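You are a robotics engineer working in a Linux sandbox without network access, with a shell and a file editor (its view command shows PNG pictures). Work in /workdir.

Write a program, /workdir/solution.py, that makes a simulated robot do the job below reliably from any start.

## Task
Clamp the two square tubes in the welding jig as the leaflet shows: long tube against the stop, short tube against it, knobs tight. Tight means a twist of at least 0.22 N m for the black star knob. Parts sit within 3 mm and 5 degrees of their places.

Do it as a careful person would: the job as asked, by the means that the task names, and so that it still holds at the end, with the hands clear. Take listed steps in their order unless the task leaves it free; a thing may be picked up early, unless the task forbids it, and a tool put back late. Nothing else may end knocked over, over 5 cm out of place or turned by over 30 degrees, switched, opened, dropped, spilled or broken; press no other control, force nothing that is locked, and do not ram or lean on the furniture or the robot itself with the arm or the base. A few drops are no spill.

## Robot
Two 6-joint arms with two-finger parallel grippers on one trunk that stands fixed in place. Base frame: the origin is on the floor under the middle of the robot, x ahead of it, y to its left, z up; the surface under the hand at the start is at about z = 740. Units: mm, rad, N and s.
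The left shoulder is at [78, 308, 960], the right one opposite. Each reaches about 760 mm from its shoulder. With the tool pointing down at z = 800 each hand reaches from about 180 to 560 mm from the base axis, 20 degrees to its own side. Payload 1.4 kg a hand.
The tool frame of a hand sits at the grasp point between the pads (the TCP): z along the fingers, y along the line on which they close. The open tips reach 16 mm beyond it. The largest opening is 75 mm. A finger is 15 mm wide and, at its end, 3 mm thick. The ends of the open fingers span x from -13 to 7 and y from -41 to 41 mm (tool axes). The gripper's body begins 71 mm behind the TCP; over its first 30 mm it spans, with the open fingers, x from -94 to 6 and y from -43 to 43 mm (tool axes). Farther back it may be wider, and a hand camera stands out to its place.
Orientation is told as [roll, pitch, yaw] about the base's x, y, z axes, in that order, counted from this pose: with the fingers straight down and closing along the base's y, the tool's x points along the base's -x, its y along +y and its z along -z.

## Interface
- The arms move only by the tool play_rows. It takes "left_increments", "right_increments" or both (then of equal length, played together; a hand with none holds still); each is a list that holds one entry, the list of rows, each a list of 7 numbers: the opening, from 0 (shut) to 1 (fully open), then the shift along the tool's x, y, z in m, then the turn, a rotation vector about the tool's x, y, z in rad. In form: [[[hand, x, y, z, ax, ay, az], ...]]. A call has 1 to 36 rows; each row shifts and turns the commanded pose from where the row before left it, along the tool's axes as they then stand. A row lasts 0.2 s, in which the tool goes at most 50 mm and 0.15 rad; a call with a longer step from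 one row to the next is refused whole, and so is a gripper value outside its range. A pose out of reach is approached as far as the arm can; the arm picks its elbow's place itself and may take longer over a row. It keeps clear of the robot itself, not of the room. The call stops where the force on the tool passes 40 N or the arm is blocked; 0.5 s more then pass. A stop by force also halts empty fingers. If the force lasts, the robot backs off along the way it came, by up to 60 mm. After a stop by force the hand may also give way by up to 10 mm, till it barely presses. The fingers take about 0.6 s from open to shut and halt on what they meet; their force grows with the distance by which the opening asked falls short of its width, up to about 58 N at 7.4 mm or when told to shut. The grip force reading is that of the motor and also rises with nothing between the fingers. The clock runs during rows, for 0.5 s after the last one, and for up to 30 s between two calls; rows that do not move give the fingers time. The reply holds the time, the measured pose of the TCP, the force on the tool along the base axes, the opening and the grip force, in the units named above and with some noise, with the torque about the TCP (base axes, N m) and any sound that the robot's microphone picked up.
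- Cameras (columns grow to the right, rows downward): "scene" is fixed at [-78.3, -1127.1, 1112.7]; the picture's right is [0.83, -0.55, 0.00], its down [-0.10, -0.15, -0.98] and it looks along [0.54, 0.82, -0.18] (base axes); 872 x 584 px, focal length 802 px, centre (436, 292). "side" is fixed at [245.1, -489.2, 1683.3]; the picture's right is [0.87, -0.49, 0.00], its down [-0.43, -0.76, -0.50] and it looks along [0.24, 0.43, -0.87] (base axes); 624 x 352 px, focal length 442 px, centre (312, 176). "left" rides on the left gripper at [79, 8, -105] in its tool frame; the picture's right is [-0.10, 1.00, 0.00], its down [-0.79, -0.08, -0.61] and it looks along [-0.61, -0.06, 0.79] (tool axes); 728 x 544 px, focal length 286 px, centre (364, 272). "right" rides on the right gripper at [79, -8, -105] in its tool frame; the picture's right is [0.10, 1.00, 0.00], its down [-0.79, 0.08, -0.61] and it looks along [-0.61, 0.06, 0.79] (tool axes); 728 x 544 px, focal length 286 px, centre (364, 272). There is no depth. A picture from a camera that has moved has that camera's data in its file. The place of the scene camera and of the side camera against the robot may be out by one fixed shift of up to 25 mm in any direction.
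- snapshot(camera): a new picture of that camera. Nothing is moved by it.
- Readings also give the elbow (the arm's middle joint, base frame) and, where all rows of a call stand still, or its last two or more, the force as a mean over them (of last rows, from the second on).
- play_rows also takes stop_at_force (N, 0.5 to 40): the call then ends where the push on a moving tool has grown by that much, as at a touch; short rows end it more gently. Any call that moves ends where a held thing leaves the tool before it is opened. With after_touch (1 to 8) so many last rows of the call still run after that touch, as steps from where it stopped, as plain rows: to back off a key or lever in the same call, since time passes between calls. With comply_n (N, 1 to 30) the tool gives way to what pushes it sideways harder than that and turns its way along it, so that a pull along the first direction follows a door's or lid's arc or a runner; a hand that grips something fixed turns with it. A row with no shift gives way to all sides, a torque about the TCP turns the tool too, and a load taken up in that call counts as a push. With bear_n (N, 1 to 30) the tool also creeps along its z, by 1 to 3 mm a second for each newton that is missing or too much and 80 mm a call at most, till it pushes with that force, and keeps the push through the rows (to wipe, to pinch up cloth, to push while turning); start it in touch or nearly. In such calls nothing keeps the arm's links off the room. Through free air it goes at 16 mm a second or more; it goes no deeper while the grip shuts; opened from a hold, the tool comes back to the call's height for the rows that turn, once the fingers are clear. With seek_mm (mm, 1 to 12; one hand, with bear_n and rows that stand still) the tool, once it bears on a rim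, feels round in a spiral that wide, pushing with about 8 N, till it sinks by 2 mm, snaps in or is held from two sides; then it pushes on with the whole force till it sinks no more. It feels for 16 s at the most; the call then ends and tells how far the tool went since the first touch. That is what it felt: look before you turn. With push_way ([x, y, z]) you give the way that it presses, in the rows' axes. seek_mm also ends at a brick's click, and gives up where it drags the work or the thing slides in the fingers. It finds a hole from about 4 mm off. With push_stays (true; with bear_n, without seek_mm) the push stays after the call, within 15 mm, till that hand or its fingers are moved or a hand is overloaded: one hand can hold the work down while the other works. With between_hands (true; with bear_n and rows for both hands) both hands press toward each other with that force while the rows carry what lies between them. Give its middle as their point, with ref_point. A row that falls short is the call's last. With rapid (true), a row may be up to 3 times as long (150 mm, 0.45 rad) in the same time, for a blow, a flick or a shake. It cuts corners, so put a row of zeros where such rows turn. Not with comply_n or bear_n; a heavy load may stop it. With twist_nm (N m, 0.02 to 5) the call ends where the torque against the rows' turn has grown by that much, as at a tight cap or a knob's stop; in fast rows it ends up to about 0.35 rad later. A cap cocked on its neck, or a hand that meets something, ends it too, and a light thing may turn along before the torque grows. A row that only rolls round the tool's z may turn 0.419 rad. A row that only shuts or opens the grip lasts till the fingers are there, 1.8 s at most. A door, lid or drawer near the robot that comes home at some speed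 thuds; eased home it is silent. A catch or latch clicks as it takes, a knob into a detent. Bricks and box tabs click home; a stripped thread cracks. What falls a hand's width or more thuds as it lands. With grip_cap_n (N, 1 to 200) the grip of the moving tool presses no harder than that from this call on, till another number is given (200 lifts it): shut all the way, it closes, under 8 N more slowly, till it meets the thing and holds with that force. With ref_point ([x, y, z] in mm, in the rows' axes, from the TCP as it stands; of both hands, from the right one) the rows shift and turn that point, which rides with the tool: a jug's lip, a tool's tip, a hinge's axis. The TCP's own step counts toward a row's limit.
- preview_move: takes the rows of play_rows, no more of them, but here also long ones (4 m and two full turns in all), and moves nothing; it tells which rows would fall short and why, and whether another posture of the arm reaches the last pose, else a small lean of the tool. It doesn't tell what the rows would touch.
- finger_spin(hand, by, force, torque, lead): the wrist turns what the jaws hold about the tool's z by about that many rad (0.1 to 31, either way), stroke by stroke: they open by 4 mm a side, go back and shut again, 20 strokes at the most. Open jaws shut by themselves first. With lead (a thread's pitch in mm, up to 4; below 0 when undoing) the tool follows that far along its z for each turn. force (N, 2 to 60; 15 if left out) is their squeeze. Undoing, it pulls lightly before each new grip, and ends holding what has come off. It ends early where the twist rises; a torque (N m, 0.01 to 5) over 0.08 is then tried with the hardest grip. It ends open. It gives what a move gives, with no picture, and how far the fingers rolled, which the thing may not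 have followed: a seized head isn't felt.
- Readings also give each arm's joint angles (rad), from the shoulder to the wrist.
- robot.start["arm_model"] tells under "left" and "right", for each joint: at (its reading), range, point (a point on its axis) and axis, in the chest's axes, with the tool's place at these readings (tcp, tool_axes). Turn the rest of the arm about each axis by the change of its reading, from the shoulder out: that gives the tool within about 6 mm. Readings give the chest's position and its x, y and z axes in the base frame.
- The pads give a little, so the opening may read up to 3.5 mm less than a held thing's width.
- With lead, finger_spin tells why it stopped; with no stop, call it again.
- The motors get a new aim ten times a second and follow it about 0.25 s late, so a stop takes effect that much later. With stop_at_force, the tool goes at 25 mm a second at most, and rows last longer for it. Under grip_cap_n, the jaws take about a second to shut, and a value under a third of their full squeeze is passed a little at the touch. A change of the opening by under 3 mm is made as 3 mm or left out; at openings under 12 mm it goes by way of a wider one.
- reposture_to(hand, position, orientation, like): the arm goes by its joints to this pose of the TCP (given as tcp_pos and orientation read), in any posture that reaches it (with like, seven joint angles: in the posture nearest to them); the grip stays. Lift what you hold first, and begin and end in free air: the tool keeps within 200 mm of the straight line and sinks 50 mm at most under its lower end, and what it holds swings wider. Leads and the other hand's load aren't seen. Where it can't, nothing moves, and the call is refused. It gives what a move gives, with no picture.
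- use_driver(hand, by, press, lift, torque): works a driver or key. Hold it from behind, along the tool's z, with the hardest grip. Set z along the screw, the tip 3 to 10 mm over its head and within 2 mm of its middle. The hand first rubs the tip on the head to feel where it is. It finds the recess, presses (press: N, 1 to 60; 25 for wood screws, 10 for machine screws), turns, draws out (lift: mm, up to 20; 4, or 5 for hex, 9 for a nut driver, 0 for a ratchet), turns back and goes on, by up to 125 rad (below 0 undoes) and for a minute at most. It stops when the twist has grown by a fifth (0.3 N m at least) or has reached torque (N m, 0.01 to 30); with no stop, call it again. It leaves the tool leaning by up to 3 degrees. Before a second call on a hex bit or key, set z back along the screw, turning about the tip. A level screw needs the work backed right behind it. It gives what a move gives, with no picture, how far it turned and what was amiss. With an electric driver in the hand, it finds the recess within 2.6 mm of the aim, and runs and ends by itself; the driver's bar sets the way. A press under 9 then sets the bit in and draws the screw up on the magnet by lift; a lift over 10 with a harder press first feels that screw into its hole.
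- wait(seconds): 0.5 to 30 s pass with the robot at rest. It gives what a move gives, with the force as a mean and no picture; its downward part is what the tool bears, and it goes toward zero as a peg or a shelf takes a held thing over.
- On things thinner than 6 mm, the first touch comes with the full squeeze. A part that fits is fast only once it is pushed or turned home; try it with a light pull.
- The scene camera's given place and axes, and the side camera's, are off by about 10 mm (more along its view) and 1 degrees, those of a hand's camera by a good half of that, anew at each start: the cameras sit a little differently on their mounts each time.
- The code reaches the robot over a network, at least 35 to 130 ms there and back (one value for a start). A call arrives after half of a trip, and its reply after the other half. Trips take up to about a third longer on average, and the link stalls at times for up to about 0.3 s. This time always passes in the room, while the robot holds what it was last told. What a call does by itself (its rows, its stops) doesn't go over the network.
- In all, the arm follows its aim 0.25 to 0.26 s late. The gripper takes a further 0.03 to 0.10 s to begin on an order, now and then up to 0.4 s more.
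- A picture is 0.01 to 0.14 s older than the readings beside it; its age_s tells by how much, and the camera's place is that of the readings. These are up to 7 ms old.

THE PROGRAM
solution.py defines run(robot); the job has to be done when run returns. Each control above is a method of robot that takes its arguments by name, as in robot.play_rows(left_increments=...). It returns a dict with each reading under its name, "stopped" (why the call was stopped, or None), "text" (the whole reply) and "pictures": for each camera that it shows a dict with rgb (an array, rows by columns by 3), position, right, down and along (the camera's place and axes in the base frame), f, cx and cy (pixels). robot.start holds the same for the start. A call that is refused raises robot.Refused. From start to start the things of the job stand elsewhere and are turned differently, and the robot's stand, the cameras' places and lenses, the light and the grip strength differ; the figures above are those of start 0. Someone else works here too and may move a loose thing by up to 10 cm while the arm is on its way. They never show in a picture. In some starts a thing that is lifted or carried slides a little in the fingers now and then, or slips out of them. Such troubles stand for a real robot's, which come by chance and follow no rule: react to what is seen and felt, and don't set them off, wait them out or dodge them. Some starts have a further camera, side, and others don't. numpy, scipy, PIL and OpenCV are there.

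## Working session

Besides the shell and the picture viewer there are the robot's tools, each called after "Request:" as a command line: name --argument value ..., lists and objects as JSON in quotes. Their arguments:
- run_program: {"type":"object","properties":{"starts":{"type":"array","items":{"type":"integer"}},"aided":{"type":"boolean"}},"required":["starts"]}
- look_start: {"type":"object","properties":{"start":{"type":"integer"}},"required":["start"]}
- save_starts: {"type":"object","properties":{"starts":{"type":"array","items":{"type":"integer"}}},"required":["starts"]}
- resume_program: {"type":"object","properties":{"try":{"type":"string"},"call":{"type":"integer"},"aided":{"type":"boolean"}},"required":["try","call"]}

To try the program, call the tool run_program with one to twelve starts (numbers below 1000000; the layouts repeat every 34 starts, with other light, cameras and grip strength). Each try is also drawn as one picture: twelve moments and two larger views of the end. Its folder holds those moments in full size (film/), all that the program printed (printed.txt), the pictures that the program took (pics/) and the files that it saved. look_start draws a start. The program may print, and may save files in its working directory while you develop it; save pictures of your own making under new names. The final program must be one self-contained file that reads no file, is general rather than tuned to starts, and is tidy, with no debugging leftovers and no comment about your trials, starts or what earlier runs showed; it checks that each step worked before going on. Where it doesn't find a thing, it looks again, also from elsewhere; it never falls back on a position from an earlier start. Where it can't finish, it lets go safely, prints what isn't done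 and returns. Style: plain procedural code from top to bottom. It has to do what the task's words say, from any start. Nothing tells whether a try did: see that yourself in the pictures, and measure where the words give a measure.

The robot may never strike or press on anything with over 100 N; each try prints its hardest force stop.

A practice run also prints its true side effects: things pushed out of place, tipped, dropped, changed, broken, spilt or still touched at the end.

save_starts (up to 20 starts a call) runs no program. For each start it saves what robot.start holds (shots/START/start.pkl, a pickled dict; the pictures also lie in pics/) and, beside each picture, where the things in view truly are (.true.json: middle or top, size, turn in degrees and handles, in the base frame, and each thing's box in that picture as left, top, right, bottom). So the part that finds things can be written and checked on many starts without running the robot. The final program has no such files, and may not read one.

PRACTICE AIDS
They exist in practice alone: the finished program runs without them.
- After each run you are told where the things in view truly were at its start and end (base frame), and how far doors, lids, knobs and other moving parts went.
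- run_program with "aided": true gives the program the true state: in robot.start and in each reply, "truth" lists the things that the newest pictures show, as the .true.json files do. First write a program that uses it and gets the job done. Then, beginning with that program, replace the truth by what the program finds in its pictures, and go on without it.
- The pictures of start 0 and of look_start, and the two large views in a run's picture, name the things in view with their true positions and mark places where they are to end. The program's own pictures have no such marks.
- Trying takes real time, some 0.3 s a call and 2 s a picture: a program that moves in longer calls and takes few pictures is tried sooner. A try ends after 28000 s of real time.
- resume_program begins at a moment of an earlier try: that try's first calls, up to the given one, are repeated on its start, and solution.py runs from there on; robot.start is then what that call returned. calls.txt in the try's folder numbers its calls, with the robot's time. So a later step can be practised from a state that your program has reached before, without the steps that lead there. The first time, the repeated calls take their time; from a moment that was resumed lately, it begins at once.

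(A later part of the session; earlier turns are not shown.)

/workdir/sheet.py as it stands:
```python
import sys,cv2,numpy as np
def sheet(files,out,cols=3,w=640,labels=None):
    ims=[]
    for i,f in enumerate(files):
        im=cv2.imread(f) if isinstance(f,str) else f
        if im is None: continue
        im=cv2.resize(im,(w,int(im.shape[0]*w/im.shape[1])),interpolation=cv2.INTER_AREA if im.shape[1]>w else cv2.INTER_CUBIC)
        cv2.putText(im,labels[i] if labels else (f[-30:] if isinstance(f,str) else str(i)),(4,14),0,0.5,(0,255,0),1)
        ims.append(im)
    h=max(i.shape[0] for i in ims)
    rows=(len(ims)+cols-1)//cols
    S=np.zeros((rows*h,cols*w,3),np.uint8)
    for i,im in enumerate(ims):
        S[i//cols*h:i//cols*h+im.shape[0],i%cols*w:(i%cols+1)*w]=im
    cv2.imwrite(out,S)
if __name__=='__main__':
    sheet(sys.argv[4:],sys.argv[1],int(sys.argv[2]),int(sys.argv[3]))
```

View /workdir/v/a.png

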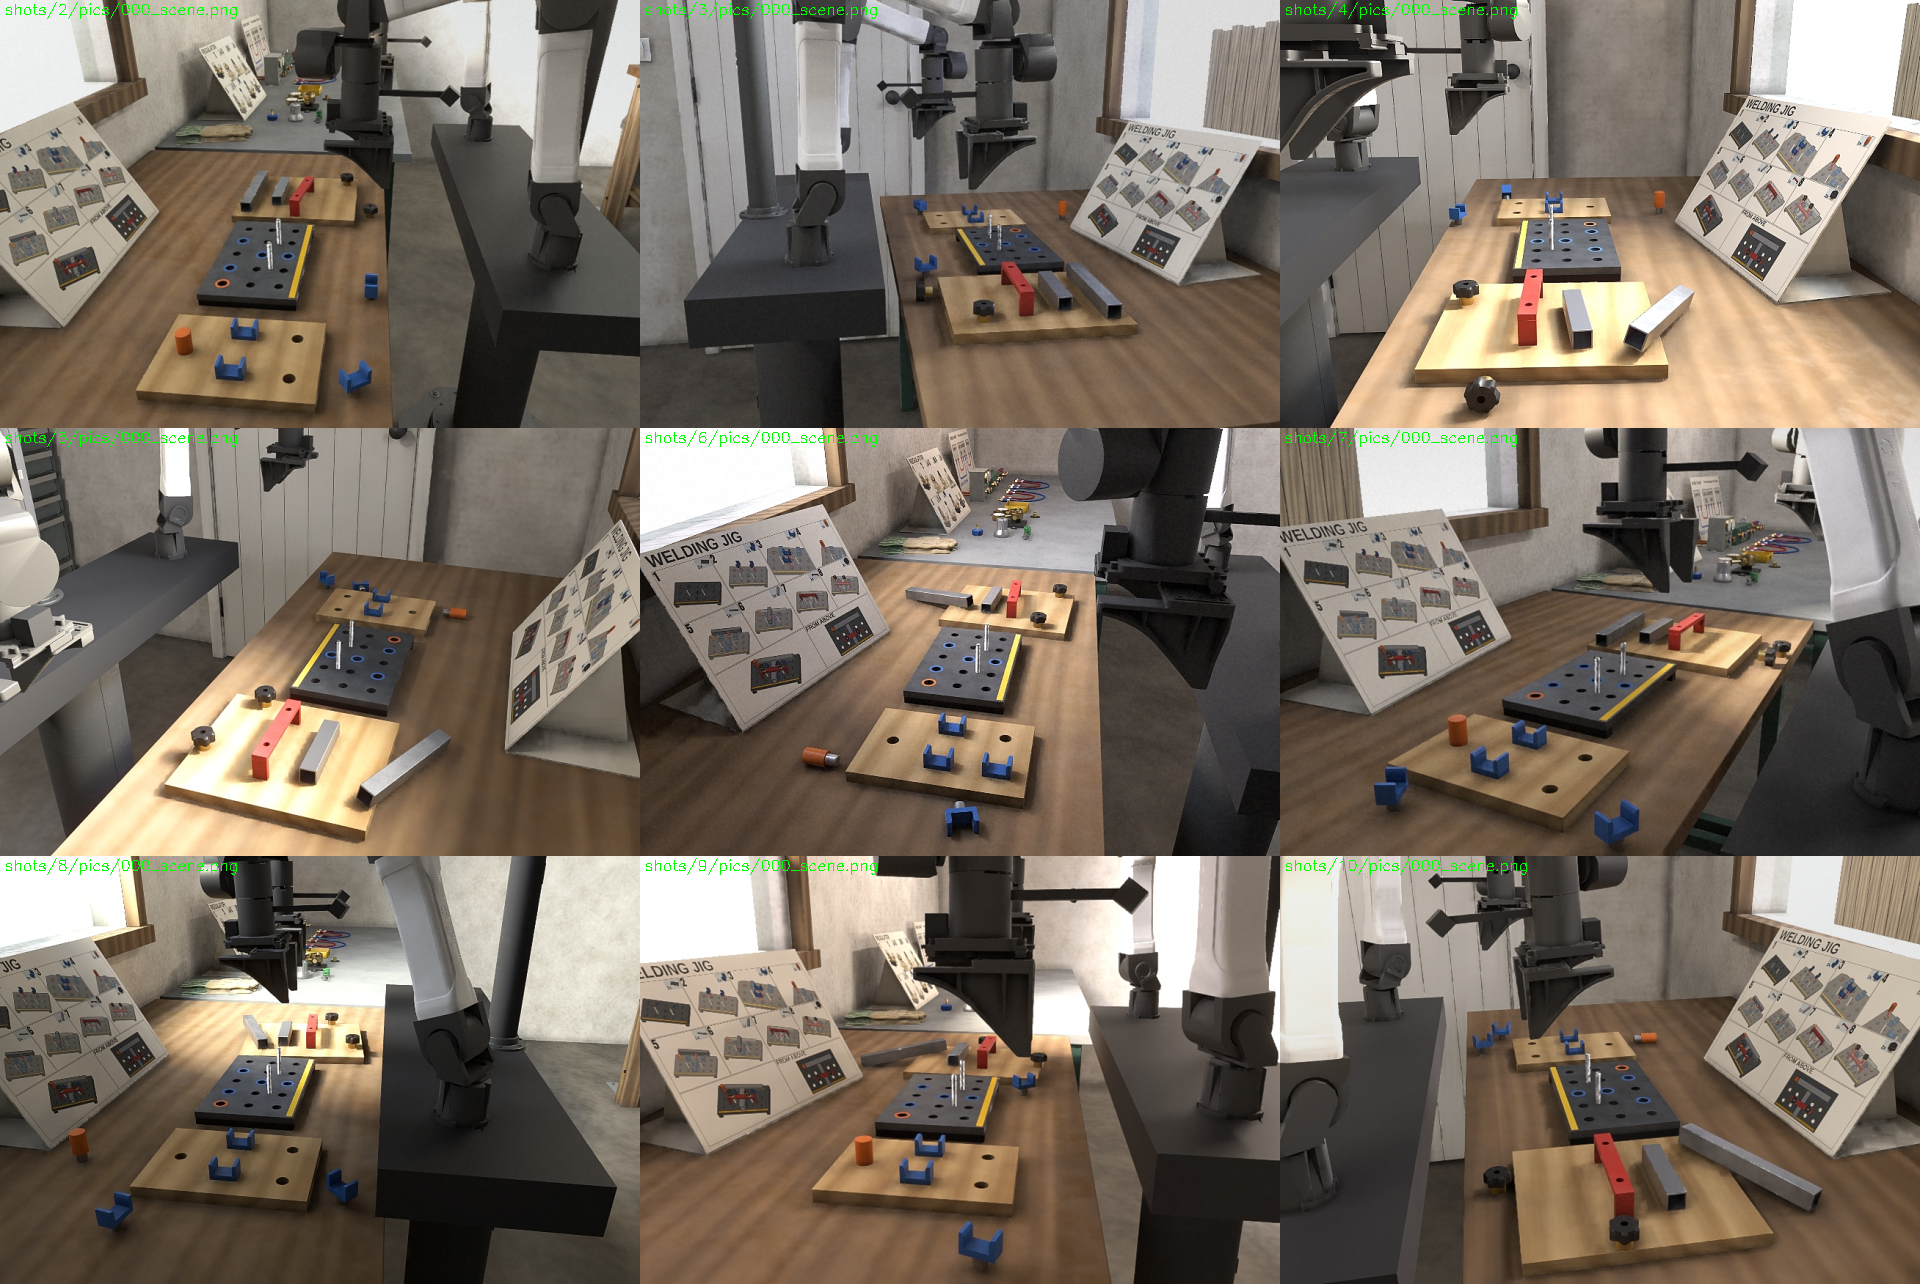

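```bash
cd /workdir; cat > truth.py <<'E'
import json,glob
def things(s):
    out={}
    for f in sorted(glob.glob(f'shots/{s}/pics/*.true.json')):
        for t in json.load(open(f))['things']:
            out[(t['name'],tuple(t['centre']))]=t
    return sorted(out.values(),key=lambda t:t['name'])
if __name__=='__main__':
  for s in range(34):
    print('---',s, 'side' if glob.glob(f'shots/{s}/pics/*side.png') else '')
    for t in things(s):
        ex={k:v for k,v in t.items() if k not in('name','centre','size','yaw','tilt','foot_top_z','box')}
        print('  ',t['name'].split()[-1],*[int(c) for c in t['centre']],'y',int(t['yaw']),'t',t['tilt'],*[int(c) for c in t['foot_top_z']],ex or '',end=' |')
    print()
E
python3 truth.py
```

```text
--- 0 side
   knob 385 -284 772 y -124 t 0 758 786  |   knob 521 -415 772 y 81 t 0 758 786  |   cradle 446 432 760 y 145 t 0 740 780  |   cradle 440 200 762 y -90 t 0 742 782  |   cradle 520 280 762 y -90 t 0 742 782  |   cradle 520 200 762 y -90 t 0 742 782  |   plate 540 -20 781 y -90 t 0 740 821  |   rack 520 240 749 y -90 t 0 740 758  |   tube 714 -324 752 y 103 t 90 740 765  |   stop 754 242 765 y -154 t 0 740 790  |   bridge 505 -282 778 y 81 t 0 758 799  |   tube 559 -319 770 y -93 t 0 758 783  |   board 514 -316 749 y -93 t 0 740 758  |
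--- 1 side
   knob 313 -187 754 y 76 t 0 740 768  |   knob 357 -377 772 y 56 t 0 758 786  |   cradle 651 358 760 y 101 t 0 740 780  |   cradle 367 463 760 y -162 t 0 740 780  |   cradle 470 330 762 y -90 t 0 742 782  |   cradle 470 250 762 y -90 t 0 742 782  |   plate 490 30 781 y -90 t 0 740 821  |   rack 470 290 749 y -90 t 0 740 758  |   tube 571 -286 770 y -97 t 0 758 783  |   stop 550 290 767 y -90 t 0 742 792  |   bridge 442 -270 778 y -97 t 0 758 799  |   tube 506 -278 770 y -97 t 0 758 783  |   board 462 -273 749 y -97 t 0 740 758  |
--- 2 side
   knob 335 -52 754 y 43 t 0 740 768  |   knob 397 -194 772 y -80 t 0 758 786  |   cradle 331 266 760 y 180 t 0 740 780  |   cradle 350 478 760 y -56 t 0 740 780  |   cradle 520 480 762 y -90 t 0 742 782  |   cradle 520 400 762 y -90 t 0 742 782  |   plate 540 180 781 y -90 t 0 740 821  |   rack 520 440 749 y -90 t 0 740 758  |   tube 620 -115 770 y -90 t 0 758 783  |   stop 600 440 767 y -90 t 0 742 792  |   bridge 496 -73 778 y 83 t 0 758 799  |   tube 555 -115 770 y -90 t 0 758 783  |   board 510 -115 749 y -90 t 0 740 758  |
--- 3 side
   knob 240 -195 757 y 83 t 90 732 782  |   knob 315 -332 772 y -104 t 0 758 786  |   cradle 299 418 760 y -158 t 0 740 780  |   cradle 256 -78 760 y 110 t 0 740 780  |   cradle 420 330 762 y -90 t 0 742 782  |   cradle 420 250 762 y -90 t 0 742 782  |   plate 440 30 781 y -90 t 0 740 821  |   rack 420 290 749 y -90 t 0 740 758  |   tube 516 -261 770 y -92 t 0 758 783  |   stop 665 302 765 y -33 t 0 740 790  |   bridge 387 -256 778 y -92 t 0 758 799  |   tube 451 -259 770 y -92 t 0 758 783  |   board 407 -257 749 y -92 t 0 740 758  |
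--- 4 side
   knob 349 -158 772 y 113 t 0 758 786  |   knob 396 -377 757 y 177 t 90 735 778  |   cradle 269 280 760 y 166 t 0 740 780  |   cradle 357 450 757 y 7 t 52 730 785  |   cradle 470 380 762 y -90 t 0 742 782  |   cradle 470 300 762 y -90 t 0 742 782  |   plate 490 80 781 y -90 t 0 740 821  |   rack 470 340 749 y -90 t 0 740 758  |   tube 609 -234 768 y -119 t 17 740 797  |   stop 706 337 765 y -2 t 0 740 790  |   bridge 440 -214 778 y -92 t 0 758 799  |   tube 498 -239 770 y 94 t 0 758 783  |   board 460 -215 749 y -92 t 0 740 758  |
--- 5 side
   knob 432 -56 772 y -48 t 0 758 786  |   knob 389 -191 772 y 11 t 0 758 786  |   cradle 453 508 751 y -74 t 90 740 762  |   cradle 367 500 760 y -130 t 0 740 780  |   cradle 520 430 762 y -90 t 0 742 782  |   cradle 520 350 762 y -90 t 0 742 782  |   plate 540 130 781 y -90 t 0 740 821  |   rack 520 390 749 y -90 t 0 740 758  |   tube 682 -144 764 y 67 t 13 740 788  |   stop 687 430 751 y 92 t 90 738 765  |   bridge 494 -159 778 y -89 t 0 758 799  |   tube 559 -158 770 y -89 t 0 758 783  |   board 514 -158 749 y -89 t 0 740 758  |
--- 6 side
   knob 428 -119 772 y 23 t 0 758 786  |   knob 392 -314 772 y 22 t 0 758 786  |   cradle 440 380 762 y -90 t 0 742 782  |   cradle 471 460 751 y -60 t 90 740 762  |   cradle 520 380 762 y -90 t 0 742 782  |   cradle 520 300 762 y -90 t 0 742 782  |   plate 540 80 781 y -90 t 0 740 821  |   rack 520 340 749 y -90 t 0 740 758  |   tube 681 -229 765 y -26 t 8 740 791  |   stop 688 393 751 y 88 t 90 736 767  |   bridge 494 -223 778 y -88 t 0 758 799  |   tube 547 -225 770 y -94 t 0 758 783  |   board 502 -222 749 y -94 t 0 740 758  |
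--- 7 side
   knob 282 -298 757 y -90 t 90 732 782  |   knob 268 -363 754 y 89 t 0 740 768  |   cradle 293 314 760 y -25 t 0 740 780  |   cradle 533 366 760 y 27 t 0 740 780  |   cradle 470 280 762 y -90 t 0 742 782  |   cradle 470 200 762 y -90 t 0 742 782  |   plate 490 -20 781 y -90 t 0 740 821  |   rack 470 240 749 y -90 t 0 740 758  |   tube 581 -307 770 y 92 t 0 758 783  |   stop 550 240 767 y -90 t 0 742 792  |   bridge 444 -319 778 y -91 t 0 758 799  |   tube 509 -320 770 y -91 t 0 758 783  |   board 464 -319 749 y -91 t 0 740 758  |
--- 8 side
   knob 233 -210 772 y -25 t 0 758 786  |   knob 299 -379 772 y -93 t 0 758 786  |   cradle 477 431 760 y -11 t 0 740 780  |   cradle 208 343 760 y 47 t 0 740 780  |   cradle 370 330 762 y -90 t 0 742 782  |   cradle 370 250 762 y -90 t 0 742 782  |   plate 390 30 781 y -90 t 0 740 821  |   rack 370 290 749 y -90 t 0 740 758  |   tube 477 -259 770 y -65 t 0 758 783  |   stop 604 296 765 y 174 t 0 740 790  |   bridge 334 -259 778 y -84 t 0 758 799  |   tube 399 -252 770 y -84 t 0 758 783  |   board 354 -257 749 y -84 t 0 740 758  |
--- 9 side
   knob 280 -218 772 y -125 t 0 758 786  |   knob 411 -364 772 y 146 t 0 758 786  |   cradle 325 465 760 y 73 t 0 740 780  |   cradle 305 -77 760 y 125 t 0 740 780  |   cradle 420 330 762 y -90 t 0 742 782  |   cradle 420 250 762 y -90 t 0 742 782  |   plate 440 30 781 y -90 t 0 740 821  |   rack 420 290 749 y -90 t 0 740 758  |   tube 589 -274 766 y -153 t 8 740 791  |   stop 500 290 767 y -90 t 0 742 792  |   bridge 395 -255 778 y -93 t 0 758 799  |   tube 460 -258 770 y -93 t 0 758 783  |   board 415 -256 749 y -93 t 0 740 758  |
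--- 10 side
   knob 245 -149 754 y -129 t 0 740 768  |   knob 374 -313 772 y -162 t 0 758 786  |   cradle 279 472 760 y 75 t 0 740 780  |   cradle 237 392 760 y 107 t 0 740 780  |   cradle 420 380 762 y -90 t 0 742 782  |   cradle 420 300 762 y -90 t 0 742 782  |   plate 440 80 781 y -90 t 0 740 821  |   rack 420 340 749 y -90 t 0 740 758  |   tube 568 -194 766 y 125 t 11 740 792  |   stop 590 379 751 y -95 t 90 738 765  |   bridge 385 -203 778 y -91 t 0 758 799  |   tube 450 -205 770 y -91 t 0 758 783  |   board 405 -204 749 y -91 t 0 740 758  |
--- 11 side
   knob 385 -96 772 y -50 t 0 758 786  |   knob 384 -201 772 y -119 t 0 758 786  |   cradle 425 543 760 y -104 t 0 740 780  |   cradle 344 466 760 y -86 t 0 740 780  |   cradle 520 430 762 y -90 t 0 742 782  |   cradle 520 350 762 y -90 t 0 742 782  |   plate 540 130 781 y -90 t 0 740 821  |   rack 520 390 749 y -90 t 0 740 758  |   tube 616 -176 770 y -91 t 0 758 783  |   stop 600 390 767 y -90 t 0 742 792  |   bridge 492 -125 778 y -75 t 0 758 799  |   tube 551 -174 770 y -91 t 0 758 783  |   board 506 -173 749 y -91 t 0 740 758  |
--- 12 side
   knob 398 -119 772 y -109 t 0 758 786  |   knob 334 -241 754 y 90 t 0 740 768  |   cradle 349 421 760 y 106 t 0 740 780  |   cradle 606 458 760 y 18 t 0 740 780  |   cradle 520 380 762 y -90 t 0 742 782  |   cradle 520 300 762 y -90 t 0 742 782  |   plate 540 80 781 y -90 t 0 740 821  |   rack 520 340 749 y -90 t 0 740 758  |   tube 627 -204 770 y -92 t 0 758 783  |   stop 600 340 767 y -90 t 0 742 792  |   bridge 497 -199 778 y -92 t 0 758 799  |   tube 562 -201 770 y -92 t 0 758 783  |   board 517 -200 749 y -92 t 0 740 758  |
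--- 13 side
   knob 266 -210 772 y 123 t 0 758 786  |   knob 337 -399 756 y 138 t 13 737 775  |   cradle 490 408 760 y -2 t 0 740 780  |   cradle 330 423 760 y 169 t 0 740 780  |   cradle 420 330 762 y -90 t 0 742 782  |   cradle 420 250 762 y -90 t 0 742 782  |   plate 440 30 781 y -90 t 0 740 821  |   rack 420 290 749 y -90 t 0 740 758  |   tube 577 -228 765 y 130 t 10 740 789  |   stop 500 290 767 y -90 t 0 742 792  |   bridge 377 -272 778 y 108 t 0 758 799  |   tube 448 -261 770 y -88 t 0 758 783  |   board 403 -263 749 y -88 t 0 740 758  |
--- 14 side
   knob 415 -116 772 y 35 t 0 758 786  |   knob 307 -285 757 y -93 t 90 735 778  |   cradle 586 463 760 y 62 t 0 740 780  |   cradle 357 447 760 y 10 t 0 740 780  |   cradle 520 380 762 y -90 t 0 742 782  |   cradle 520 300 762 y -90 t 0 742 782  |   plate 540 80 781 y -90 t 0 740 821  |   rack 520 340 749 y -90 t 0 740 758  |   tube 586 -205 770 y -89 t 0 758 783  |   stop 600 340 767 y -90 t 0 742 792  |   bridge 463 -250 778 y 82 t 0 758 799  |   tube 526 -236 770 y -104 t 0 758 783  |   board 476 -206 749 y -89 t 0 740 758  |
--- 15 side
   knob 374 -86 772 y -7 t 0 758 786  |   knob 377 -148 772 y 114 t 0 758 786  |   cradle 366 539 760 y 76 t 0 740 780  |   cradle 465 601 760 y 35 t 0 740 780  |   cradle 520 480 762 y -90 t 0 742 782  |   cradle 520 400 762 y -90 t 0 742 782  |   plate 540 180 781 y -90 t 0 740 821  |   rack 520 440 749 y -90 t 0 740 758  |   tube 620 -115 770 y -90 t 0 758 783  |   stop 600 440 767 y -90 t 0 742 792  |   bridge 483 -152 778 y -70 t 0 758 799  |   tube 555 -115 770 y -90 t 0 758 783  |   board 510 -115 749 y -90 t 0 740 758  |
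--- 16 side
   knob 233 -131 754 y -43 t 0 740 768  |   knob 297 -308 755 y 168 t 61 730 781  |   cradle 625 442 760 y -114 t 0 740 780  |   cradle 253 477 760 y -139 t 0 740 780  |   cradle 420 430 762 y -90 t 0 742 782  |   cradle 420 350 762 y -90 t 0 742 782  |   plate 440 130 781 y -90 t 0 740 821  |   rack 420 390 749 y -90 t 0 740 758  |   tube 524 -177 770 y -92 t 0 758 783  |   stop 500 390 767 y -90 t 0 742 792  |   bridge 410 -182 778 y 93 t 0 758 799  |   tube 459 -175 770 y -92 t 0 758 783  |   board 414 -174 749 y -92 t 0 740 758  |
--- 17 side
   knob 285 -92 772 y -154 t 0 758 786  |   knob 364 -260 772 y -150 t 0 758 786  |   cradle 188 514 760 y 142 t 0 740 780  |   cradle 279 497 757 y 167 t 52 730 785  |   cradle 370 430 762 y -90 t 0 742 782  |   cradle 370 350 762 y -90 t 0 742 782  |   plate 390 130 781 y -90 t 0 740 821  |   rack 370 390 749 y -90 t 0 740 758  |   tube 544 -171 764 y 131 t 8 740 788  |   stop 441 528 765 y -31 t 0 740 790  |   bridge 340 -149 778 y -94 t 0 758 799  |   tube 405 -153 770 y -94 t 0 758 783  |   board 360 -150 749 y -94 t 0 740 758  |
--- 18 side
   knob 391 -229 772 y -42 t 0 758 786  |   knob 331 -389 772 y 156 t 0 758 786  |   cradle 318 346 760 y -180 t 0 740 780  |   cradle 481 378 760 y 164 t 0 740 780  |   cradle 470 280 762 y -90 t 0 742 782  |   cradle 470 200 762 y -90 t 0 742 782  |   plate 490 -20 781 y -90 t 0 740 821  |   rack 470 240 749 y -90 t 0 740 758  |   tube 645 -330 764 y -52 t 9 740 788  |   stop 724 238 765 y -24 t 0 740 790  |   bridge 434 -361 778 y 119 t 0 758 799  |   tube 508 -325 770 y -90 t 0 758 783  |   board 463 -324 749 y -90 t 0 740 758  |
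--- 19 side
   knob 342 -88 754 y 100 t 0 740 768  |   knob 427 -275 772 y -61 t 0 758 786  |   cradle 534 531 760 y -134 t 0 740 780  |   cradle 383 524 760 y 119 t 0 740 780  |   cradle 520 430 762 y -90 t 0 742 782  |   cradle 520 350 762 y -90 t 0 742 782  |   plate 540 130 781 y -90 t 0 740 821  |   rack 520 390 749 y -90 t 0 740 758  |   tube 620 -165 770 y -90 t 0 758 783  |   stop 600 390 767 y -90 t 0 742 792  |   bridge 490 -165 778 y -90 t 0 758 799  |   tube 555 -165 770 y -90 t 0 758 783  |   board 510 -165 749 y -90 t 0 740 758  |
--- 20 side
   knob 330 -78 772 y 138 t 0 758 786  |   knob 265 -247 772 y -72 t 0 758 786  |   cradle 253 513 760 y -34 t 0 740 780  |   cradle 351 540 760 y 32 t 0 740 780  |   cradle 420 430 762 y -90 t 0 742 782  |   cradle 420 350 762 y -90 t 0 742 782  |   plate 440 130 781 y -90 t 0 740 821  |   rack 420 390 749 y -90 t 0 740 758  |   tube 582 -197 765 y -161 t 8 740 790  |   stop 500 390 767 y -90 t 0 742 792  |   bridge 381 -163 778 y -99 t 0 758 799  |   tube 445 -174 770 y -99 t 0 758 783  |   board 401 -166 749 y -99 t 0 740 758  |
--- 21 side
   knob 254 -84 756 y 149 t 66 731 781  |   knob 314 -220 772 y -31 t 0 758 786  |   cradle 571 544 760 y -52 t 0 740 780  |   cradle 432 604 760 y 161 t 0 740 780  |   cradle 420 480 762 y -90 t 0 742 782  |   cradle 420 400 762 y -90 t 0 742 782  |   plate 440 180 781 y -90 t 0 740 821  |   rack 420 440 749 y -90 t 0 740 758  |   tube 594 -107 764 y -138 t 8 740 789  |   stop 500 440 767 y -90 t 0 742 792  |   bridge 390 -115 778 y -90 t 0 758 799  |   tube 455 -115 770 y -90 t 0 758 783  |   board 410 -115 749 y -90 t 0 740 758  |
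--- 22 side
   knob 226 -44 754 y 150 t 0 740 768  |   knob 300 -232 772 y -2 t 0 758 786  |   cradle 356 586 760 y 26 t 0 740 780  |   cradle 580 521 760 y -15 t 0 740 780  |   cradle 420 480 762 y -90 t 0 742 782  |   cradle 420 400 762 y -90 t 0 742 782  |   plate 440 180 781 y -90 t 0 740 821  |   rack 420 440 749 y -90 t 0 740 758  |   tube 520 -115 770 y -90 t 0 758 783  |   stop 500 440 767 y -90 t 0 742 792  |   bridge 390 -115 778 y -90 t 0 758 799  |   tube 455 -115 770 y -90 t 0 758 783  |   board 410 -115 749 y -90 t 0 740 758  |
--- 23 side
   knob 343 -83 772 y 161 t 0 758 786  |   knob 353 -230 772 y -130 t 0 758 786  |   cradle 345 520 760 y 72 t 0 740 780  |   cradle 713 430 760 y -50 t 0 740 780  |   cradle 470 430 762 y -90 t 0 742 782  |   cradle 470 350 762 y -90 t 0 742 782  |   plate 490 130 781 y -90 t 0 740 821  |   rack 470 390 749 y -90 t 0 740 758  |   tube 632 -109 765 y -158 t 8 740 791  |   stop 640 410 752 y -93 t 90 736 767  |   bridge 434 -166 778 y -90 t 0 758 799  |   tube 499 -166 770 y -90 t 0 758 783  |   board 454 -166 749 y -90 t 0 740 758  |
--- 24 side
   knob 210 -73 754 y -16 t 180 740 768  |   knob 226 -135 754 y 59 t 0 740 768  |   cradle 334 593 760 y 175 t 0 740 780  |   cradle 524 599 760 y 163 t 0 740 780  |   cradle 420 480 762 y -90 t 0 742 782  |   cradle 420 400 762 y -90 t 0 742 782  |   plate 440 180 781 y -90 t 0 740 821  |   rack 420 440 749 y -90 t 0 740 758  |   tube 523 -123 770 y -91 t 0 758 783  |   stop 500 440 767 y -90 t 0 742 792  |   bridge 393 -120 778 y -91 t 0 758 799  |   tube 458 -121 770 y -91 t 0 758 783  |   board 413 -120 749 y -91 t 0 740 758  |
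--- 25 side
   knob 241 -167 754 y 176 t 0 740 768  |   knob 259 -272 756 y -95 t 13 737 774  |   cradle 390 481 760 y 66 t 0 740 780  |   cradle 333 466 760 y 173 t 0 740 780  |   cradle 420 380 762 y -90 t 0 742 782  |   cradle 420 300 762 y -90 t 0 742 782  |   plate 440 80 781 y -90 t 0 740 821  |   rack 420 340 749 y -90 t 0 740 758  |   tube 519 -206 770 y -84 t 0 758 783  |   stop 646 375 765 y -78 t 0 740 790  |   bridge 390 -220 778 y -84 t 0 758 799  |   tube 455 -213 770 y -84 t 0 758 783  |   board 410 -217 749 y -84 t 0 740 758  |
--- 26 side
   knob 234 -88 772 y -11 t 0 758 786  |   knob 206 -248 756 y -99 t 12 738 774  |   cradle 256 527 760 y -130 t 0 740 780  |   cradle 315 511 760 y 3 t 0 740 780  |   cradle 370 430 762 y -90 t 0 742 782  |   cradle 370 350 762 y -90 t 0 742 782  |   plate 390 130 781 y -90 t 0 740 821  |   rack 370 390 749 y -90 t 0 740 758  |   tube 517 -182 767 y 113 t 16 740 793  |   stop 541 485 765 y -99 t 0 740 790  |   bridge 332 -130 778 y -75 t 0 758 799  |   tube 407 -173 770 y -90 t 0 758 783  |   board 362 -173 749 y -90 t 0 740 758  |
--- 27 side
   knob 296 -147 772 y 15 t 0 758 786  |   knob 320 -318 772 y -167 t 0 758 786  |   cradle 611 434 760 y -96 t 0 740 780  |   cradle 264 443 760 y 113 t 0 740 780  |   cradle 420 380 762 y -90 t 0 742 782  |   cradle 420 300 762 y -90 t 0 742 782  |   plate 440 80 781 y -90 t 0 740 821  |   rack 420 340 749 y -90 t 0 740 758  |   tube 581 -239 752 y 86 t 0 740 765  |   stop 500 340 767 y -90 t 0 742 792  |   bridge 375 -201 778 y -88 t 0 758 799  |   tube 433 -191 770 y -83 t 0 758 783  |   board 395 -201 749 y -88 t 0 740 758  |
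--- 28 side
   knob 378 -178 772 y -117 t 0 758 786  |   knob 390 -356 772 y 38 t 0 758 786  |   cradle 438 436 760 y 89 t 0 740 780  |   cradle 440 250 762 y -90 t 0 742 782  |   cradle 520 330 762 y -90 t 0 742 782  |   cradle 520 250 762 y -90 t 0 742 782  |   plate 540 30 781 y -90 t 0 740 821  |   rack 520 290 749 y -90 t 0 740 758  |   tube 673 -258 765 y 43 t 9 740 791  |   stop 792 288 765 y 2 t 0 740 790  |   bridge 481 -260 778 y -90 t 0 758 799  |   tube 546 -261 770 y -90 t 0 758 783  |   board 501 -260 749 y -90 t 0 740 758  |
--- 29 side
   knob 281 -82 754 y 139 t 0 740 768  |   knob 305 -218 755 y -154 t 61 730 781  |   cradle 307 446 760 y 60 t 0 740 780  |   cradle 390 350 762 y -90 t 0 742 782  |   cradle 470 430 762 y -90 t 0 742 782  |   cradle 470 350 762 y -90 t 0 742 782  |   plate 490 130 781 y -90 t 0 740 821  |   rack 470 390 749 y -90 t 0 740 758  |   tube 574 -151 770 y -91 t 0 758 783  |   stop 505 511 765 y 116 t 0 740 790  |   bridge 444 -150 778 y -91 t 0 758 799  |   tube 509 -150 770 y -91 t 0 758 783  |   board 464 -150 749 y -91 t 0 740 758  |
--- 30 side
   knob 293 -152 772 y -89 t 0 758 786  |   knob 293 -396 754 y 10 t 180 740 768  |   cradle 390 483 760 y -116 t 0 740 780  |   cradle 313 449 757 y 23 t 52 730 785  |   cradle 420 380 762 y -90 t 0 742 782  |   cradle 420 300 762 y -90 t 0 742 782  |   plate 440 80 781 y -90 t 0 740 821  |   rack 420 340 749 y -90 t 0 740 758  |   tube 581 -212 766 y -24 t 8 740 792  |   stop 500 340 767 y -90 t 0 742 792  |   bridge 389 -219 778 y -90 t 0 758 799  |   tube 454 -219 770 y -90 t 0 758 783  |   board 409 -219 749 y -90 t 0 740 758  |
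--- 31 side
   knob 229 -237 754 y 175 t 0 740 768  |   knob 233 -315 757 y 81 t 90 735 778  |   cradle 270 355 760 y 173 t 0 740 780  |   cradle 414 421 760 y -128 t 0 740 780  |   cradle 420 330 762 y -90 t 0 742 782  |   cradle 420 250 762 y -90 t 0 742 782  |   plate 440 30 781 y -90 t 0 740 821  |   rack 420 290 749 y -90 t 0 740 758  |   tube 520 -265 770 y -90 t 0 758 783  |   stop 500 290 767 y -90 t 0 742 792  |   bridge 377 -278 778 y 128 t 0 758 799  |   tube 455 -265 770 y -90 t 0 758 783  |   board 410 -265 749 y -90 t 0 740 758  |
--- 32 side
   knob 197 -68 754 y -72 t 0 740 768  |   knob 185 -137 754 y 81 t 0 740 768  |   cradle 398 608 760 y -122 t 0 740 780  |   cradle 204 498 760 y 103 t 0 740 780  |   cradle 370 480 762 y -90 t 0 742 782  |   cradle 370 400 762 y -90 t 0 742 782  |   plate 390 180 781 y -90 t 0 740 821  |   rack 370 440 749 y -90 t 0 740 758  |   tube 533 -115 752 y -88 t 90 740 765  |   stop 576 499 765 y 54 t 0 740 790  |   bridge 340 -115 778 y -90 t 0 758 799  |   tube 405 -115 770 y -90 t 0 758 783  |   board 360 -115 749 y -90 t 0 740 758  |
--- 33 side
   knob 326 -238 772 y -147 t 0 758 786  |   knob 331 -400 772 y -115 t 0 758 786  |   cradle 448 391 760 y 48 t 0 740 780  |   cradle 316 412 760 y 159 t 0 740 780  |   cradle 420 280 762 y -90 t 0 742 782  |   cradle 420 200 762 y -90 t 0 742 782  |   plate 440 -20 781 y -90 t 0 740 821  |   rack 420 240 749 y -90 t 0 740 758  |   tube 546 -285 769 y -55 t 15 740 799  |   stop 596 277 765 y -152 t 0 740 790  |   bridge 381 -307 778 y -87 t 0 758 799  |   tube 446 -303 770 y -87 t 0 758 783  |   board 401 -306 749 y -87 t 0 740 758  |
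```

```bash
cd /workdir; python3 sheet.py v/a.png 4 480 $(for i in $(seq 11 22); do echo shots/$i/pics/000_scene.png; done); python3 sheet.py v/b.png 4 480 $(for i in $(seq 23 33); do echo shots/$i/pics/000_scene.png; done); python3 -c "
import cv2
im=cv2.imread('shots/6/pics/000_scene.png')[100:420,0:350]
cv2.imwrite('v/c.png',cv2.resize(im,None,fx=4,fy=4,interpolation=cv2.INTER_CUBIC))"
```

```text
(no output)
```

View /workdir/v/a.png

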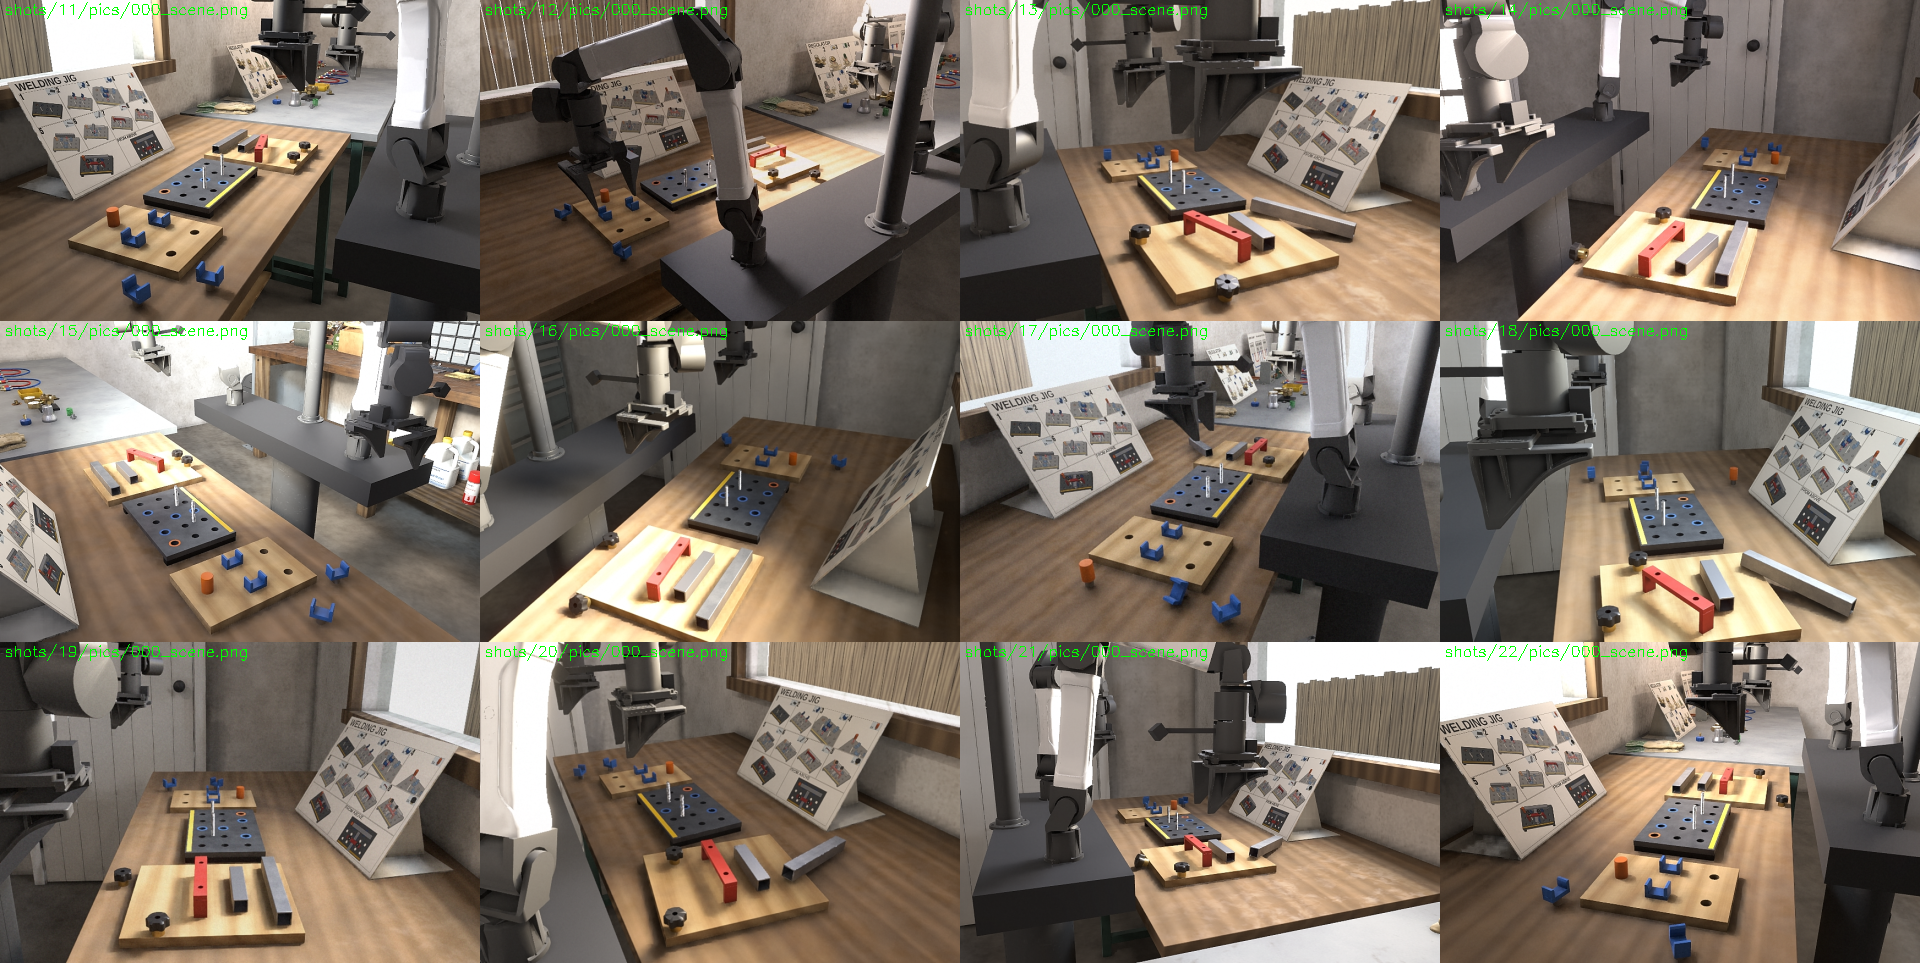

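View /workdir/v/c.png

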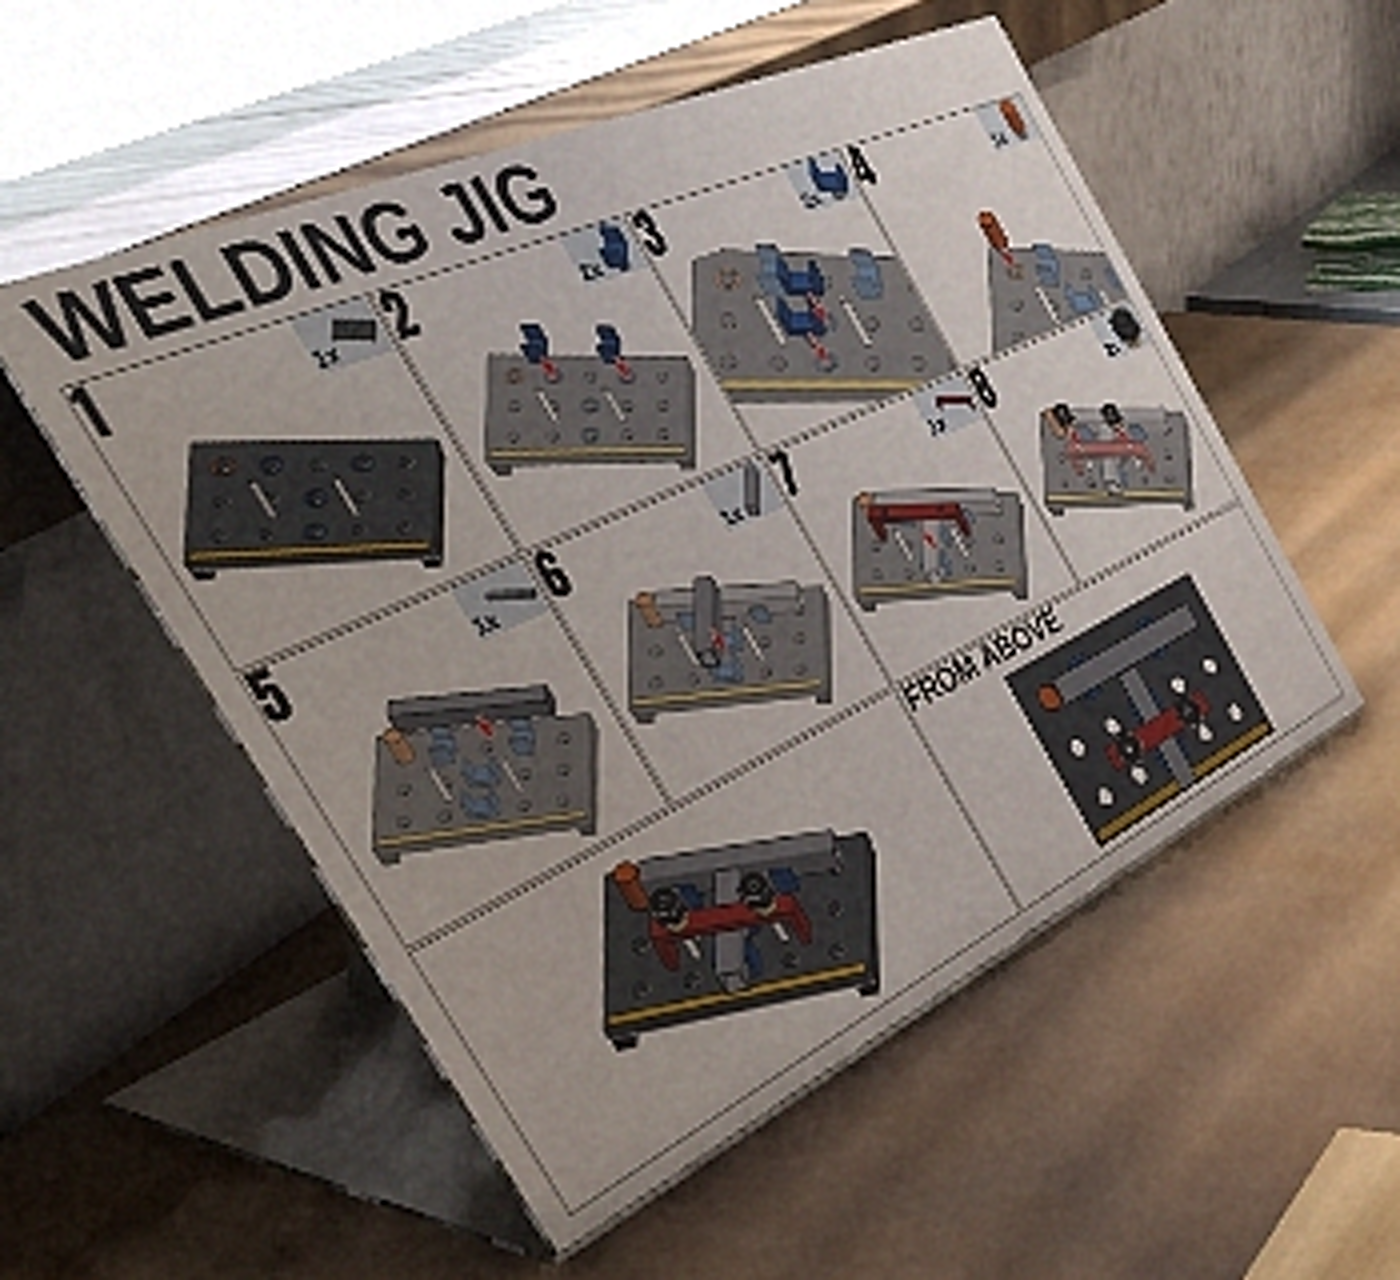

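```bash
cd /workdir; cat > base.py <<'E'
import numpy as np, cv2, pickle, time
from scipy.spatial.transform import Rotation as Rot
R0=np.diag([-1.,1,-1])
def rpy2R(o): return Rot.from_euler('xyz',o).as_matrix()@R0
def R2rpy(R): return Rot.from_matrix(R@R0).as_euler('xyz')
def pose(r,h):
    T=np.eye(4);T[:3,:3]=rpy2R(r[h+'_orientation']);T[:3,3]=r[h+'_tcp_pos'];return T
def mk(p,o):
    T=np.eye(4);T[:3,:3]=rpy2R(o);T[:3,3]=p;return T
def rows_to(A,B,g,step=40,astep=0.12):
    rv=Rot.from_matrix(A[:3,:3].T@B[:3,:3]).as_rotvec(); d=B[:3,3]-A[:3,3]
    n=int(max(1,np.ceil(np.linalg.norm(d)/step),np.ceil(np.linalg.norm(rv)/astep)))
    rows=[];R=A[:3,:3]
    for i in range(n):
        rows.append([g,*(R.T@d/n/1000),*(rv/n)]);R=R@Rot.from_rotvec(rv/n).as_matrix()
    return [[float(x) for x in r] for r in rows]
E
cat base.py > solution.py; cat >> solution.py <<'E'
def run(robot):
    log=[]
    r=robot.start
    print([a for a in dir(robot) if not a.startswith('_')])
    cmd={h:pose(r,h) for h in('left','right')}
    def go(h,T,g=1):
        t=time.time()
        r=robot.play_rows(**{h+'_increments':[rows_to(cmd[h],T,g)]})
        cmd[h]=T
        P=pose(r,h)
        print(h,'cmd',T[:3,3].round(1),R2rpy(T[:3,:3]).round(3),'err',(P[:3,3]-T[:3,3]).round(1),(R2rpy(P[:3,:3])-R2rpy(T[:3,:3])).round(3),r['stopped'],list(r['pictures']),r['time_s'],round(time.time()-t,1))
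        return r
    def snap(h):
        t=time.time()
        r=robot.snapshot(camera=h); log.append((h,cmd[h].copy(),r)); print('snap',round(time.time()-t,1),r.get('time_s'),r.get(h+'_tcp_pos'))
        return r
    r=go('right',mk([300,-350,950],[0,0,0]))
    print(r['text'])
    r=go('left',mk([370,30,900],[0,0,0]))
    r=snap('left'); print(r['text'],r.keys())
    for p,o in [([370,30,860],[0,0,0]),([420,30,860],[0,0.4,0]),([370,100,860],[0,0,-1.0]),([370,-30,860],[0,0,0.9]),([330,30,860],[0,-0.4,0]),([370,290,830],[0,0,0]),([370,290,830],[0,0.3,0.8]),([477,431,810],[0,0,0]),([477,431,810],[0,0,0.9]),([500,296,820],[0,-0.3,0])]:
        go('left',mk(p,o)); snap('left')
    go('left',mk([400,300,950],[0,0,0]),0); snap('left')
    go('left',mk([400,300,950],[0,0,0]),0.5); snap('left')
    for p,o in [([340,-259,860],[0,0,0]),([340,-259,840],[0,0,1.0]),([299,-379,830],[0,0,0]),([420,-259,840],[0,0,-1.2]),([370,30,880],[0,0,0]),([560,30,950],[0,-0.6,0])]:
        go('right',mk(p,o)); snap('right')
    pickle.dump(log,open('log.pkl','wb'))
E
```

```text
(no output)
```

Request:
run_program --starts '[8]' --aided true

```text
start 8: the program ran to its end; ended at 42 s after 39 calls; force stops 0; side effects: none; picture: runs/004_start8/film.png
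truly, at the start (base frame, mm): fixture plate middle [390.0, 30.0, 781.0], turned -90.0 degrees; blue tube cradle middle [477.0, 431.0, 760.0], turned -11.0 degrees; blue tube cradle middle [208.0, 343.0, 760.0], turned 47.0 degrees; blue tube cradle middle [370.0, 330.0, 762.0], turned -90.0 degrees; blue tube cradle middle [370.0, 250.0, 762.0], turned -90.0 degrees; orange end stop middle [604.0, 296.0, 765.0], turned 174.0 degrees; long square tube middle [477.0, -259.0, 770.0], turned -65.0 degrees; short square tube middle [399.0, -252.0, 770.0], turned -84.0 degrees; red clamp bridge middle [334.0, -259.0, 778.0], turned -84.0 degrees; black star knob middle [233.0, -210.0, 772.0], turned -25.0 degrees; black star knob middle [299.0, -379.0, 772.0], turned -93.0 degrees; tube board middle [354.0, -257.0, 749.0], turned -84.0 degrees; locator rack middle [370.0, 290.0, 749.0], turned -90.0 degrees
truly, at the end (base frame, mm): fixture plate middle [390.0, 30.0, 781.0], turned -90.0 degrees; blue tube cradle middle [477.0, 431.0, 760.0], turned -11.0 degrees; blue tube cradle middle [208.0, 343.0, 760.0], turned 47.0 degrees; blue tube cradle middle [370.0, 330.0, 762.0], turned -90.0 degrees; blue tube cradle middle [370.0, 250.0, 762.0], turned -90.0 degrees; orange end stop middle [604.0, 296.0, 765.0], turned 174.0 degrees; long square tube middle [477.0, -259.0, 770.0], turned -65.0 degrees; short square tube middle [399.0, -252.0, 770.0], turned -84.0 degrees; red clamp bridge middle [334.0, -259.0, 778.0], turned -84.0 degrees; black star knob middle [233.0, -210.0, 772.0], turned -25.0 degrees; black star knob middle [299.0, -379.0, 772.0], turned -93.0 degrees; locator rack middle [370.0, 290.0, 749.0], turned -90.0 degrees; leaflet middle [754.0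, 66.0, 873.0], turned -92.0 degrees; tube board middle [354.0, -257.0, 749.0], turned -84.0 degrees
z of: [2.269, -1.92]
chest position: [-0.1, -0.2, 960.0]
chest axes: [[1.0, 0.0, 0.0], [0.0, 1.0, 0.0], [0.0, 0.0, 1.0]]
left cmd [370.  30. 900.] [0. 0. 0.] err [0.5 0.6 0. ] [-0.002  0.005 -0.001] None [] 2.9 0.8
snap 1.5 None None
taken dict_keys(['stopped', 'text', 'taken', 'truth', 'pictures'])
left cmd [370.  30. 860.] [0. 0. 0.] err [ 1.9 -2.2  0. ] [-0.003  0.002 -0.002] None [] 3.8 0.6
snap 1.2 None None
left cmd [420.  30. 860.] [0.  0.4 0. ] err [-18.5  -4.9  -2. ] [-0.016 -0.215 -0.005] None [] 5.2 0.8
snap 1.0 None None
left cmd [370. 100. 860.] [ 0.  0. -1.] err [-22.5   1.1 -11.2] [ 0.154 -0.099 -0.002] None [] 7.8 1.5
snap 0.9 None None
left cmd [370. -30. 860.] [0.  0.  0.9] err [-23.2   1.1  -7.6] [-0.155 -0.117  0.006] None [] 11.8 2.2
snap 1.0 None None
left cmd [330.  30. 860.] [ 0.  -0.4  0. ] err [-22.4   1.7 -18.3] [-0.002 -0.184  0.005] None [] 14.4 1.5
snap 0.8 None None
left cmd [370. 290. 830.] [0. 0. 0.] err [-17.3   0.4 -10.1] [ 0.    -0.202  0.   ] None [] 16.5 1.2
snap 1.1 None None
left cmd [370. 290. 830.] [0.  0.3 0.8] err [-18.3   0.   -9.1] [-0.145 -0.141 -0.041] None [] 18.9 1.4
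snap 1.0 None None
left cmd [477. 431. 810.] [0. 0. 0.] err [-15.1  -3.7  11.7] [-0.009 -0.19   0.005] None [] 21.2 1.1
snap 0.8 None None
left cmd [477. 431. 810.] [0.  0.  0.9] err [-16.1  -1.1   7.5] [-0.143 -0.11  -0.002] None [] 23.6 1.2
snap 0.9 None None
left cmd [500. 296. 820.] [ 0.  -0.3  0. ] err [-18.    2.   13.2] [-0.012 -0.181  0.01 ] None [] 25.9 1.2
snap 1.1 None None
left cmd [400. 300. 950.] [0. 0. 0.] err [-39.5  -1.9  -8.6] [-0.003 -0.189 -0.003] None [] 27.7 0.9
snap 1.1 None None
left cmd [400. 300. 950.] [0. 0. 0.] err [-40.   -0.7  -8.3] [-0.003 -0.185  0.002] None [] 28.9 0.6
snap 1.0 None None
right cmd [ 340. -259.  860.] [0. 0. 0.] err [-0.2 -2.7  3.6] [-0.004 -0.006 -0.002] None [] 30.4 0.8
snap 0.9 None None
right cmd [ 340. -259.  840.] [0. 0. 1.] err [-0.7 -0.8 -1.4] [ 0.007  0.005 -0.002] None [] 32.9 1.3
snap 1.0 None None
right cmd [ 299. -379.  830.] [0. 0. 0.] err [-0.1  0.5 -0.4] [-0.003  0.005  0.007] None [] 35.5 1.3
snap 0.8 None None
right cmd [ 420. -259.  840.] [ 0.   0.  -1.2] err [ 3.2 -2.4  1.3] [ 0.007 -0.003 -0.001] None [] 38.2 1.5
snap 1.1 None None
right cmd [370.  30. 880.] [0. 0. 0.] err [-1.2  0.9  1.9] [ 0.    -0.002 -0.002] None [] 41.0 1.7
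snap 0.9 None None
right cmd [560.  30. 950.] [ 0.  -0.6  0. ] err [-106.6    0.9  -34.1] [ 0.01   0.33  -0.005] None [] 42.4 0.8
snap 1.2 None None
```

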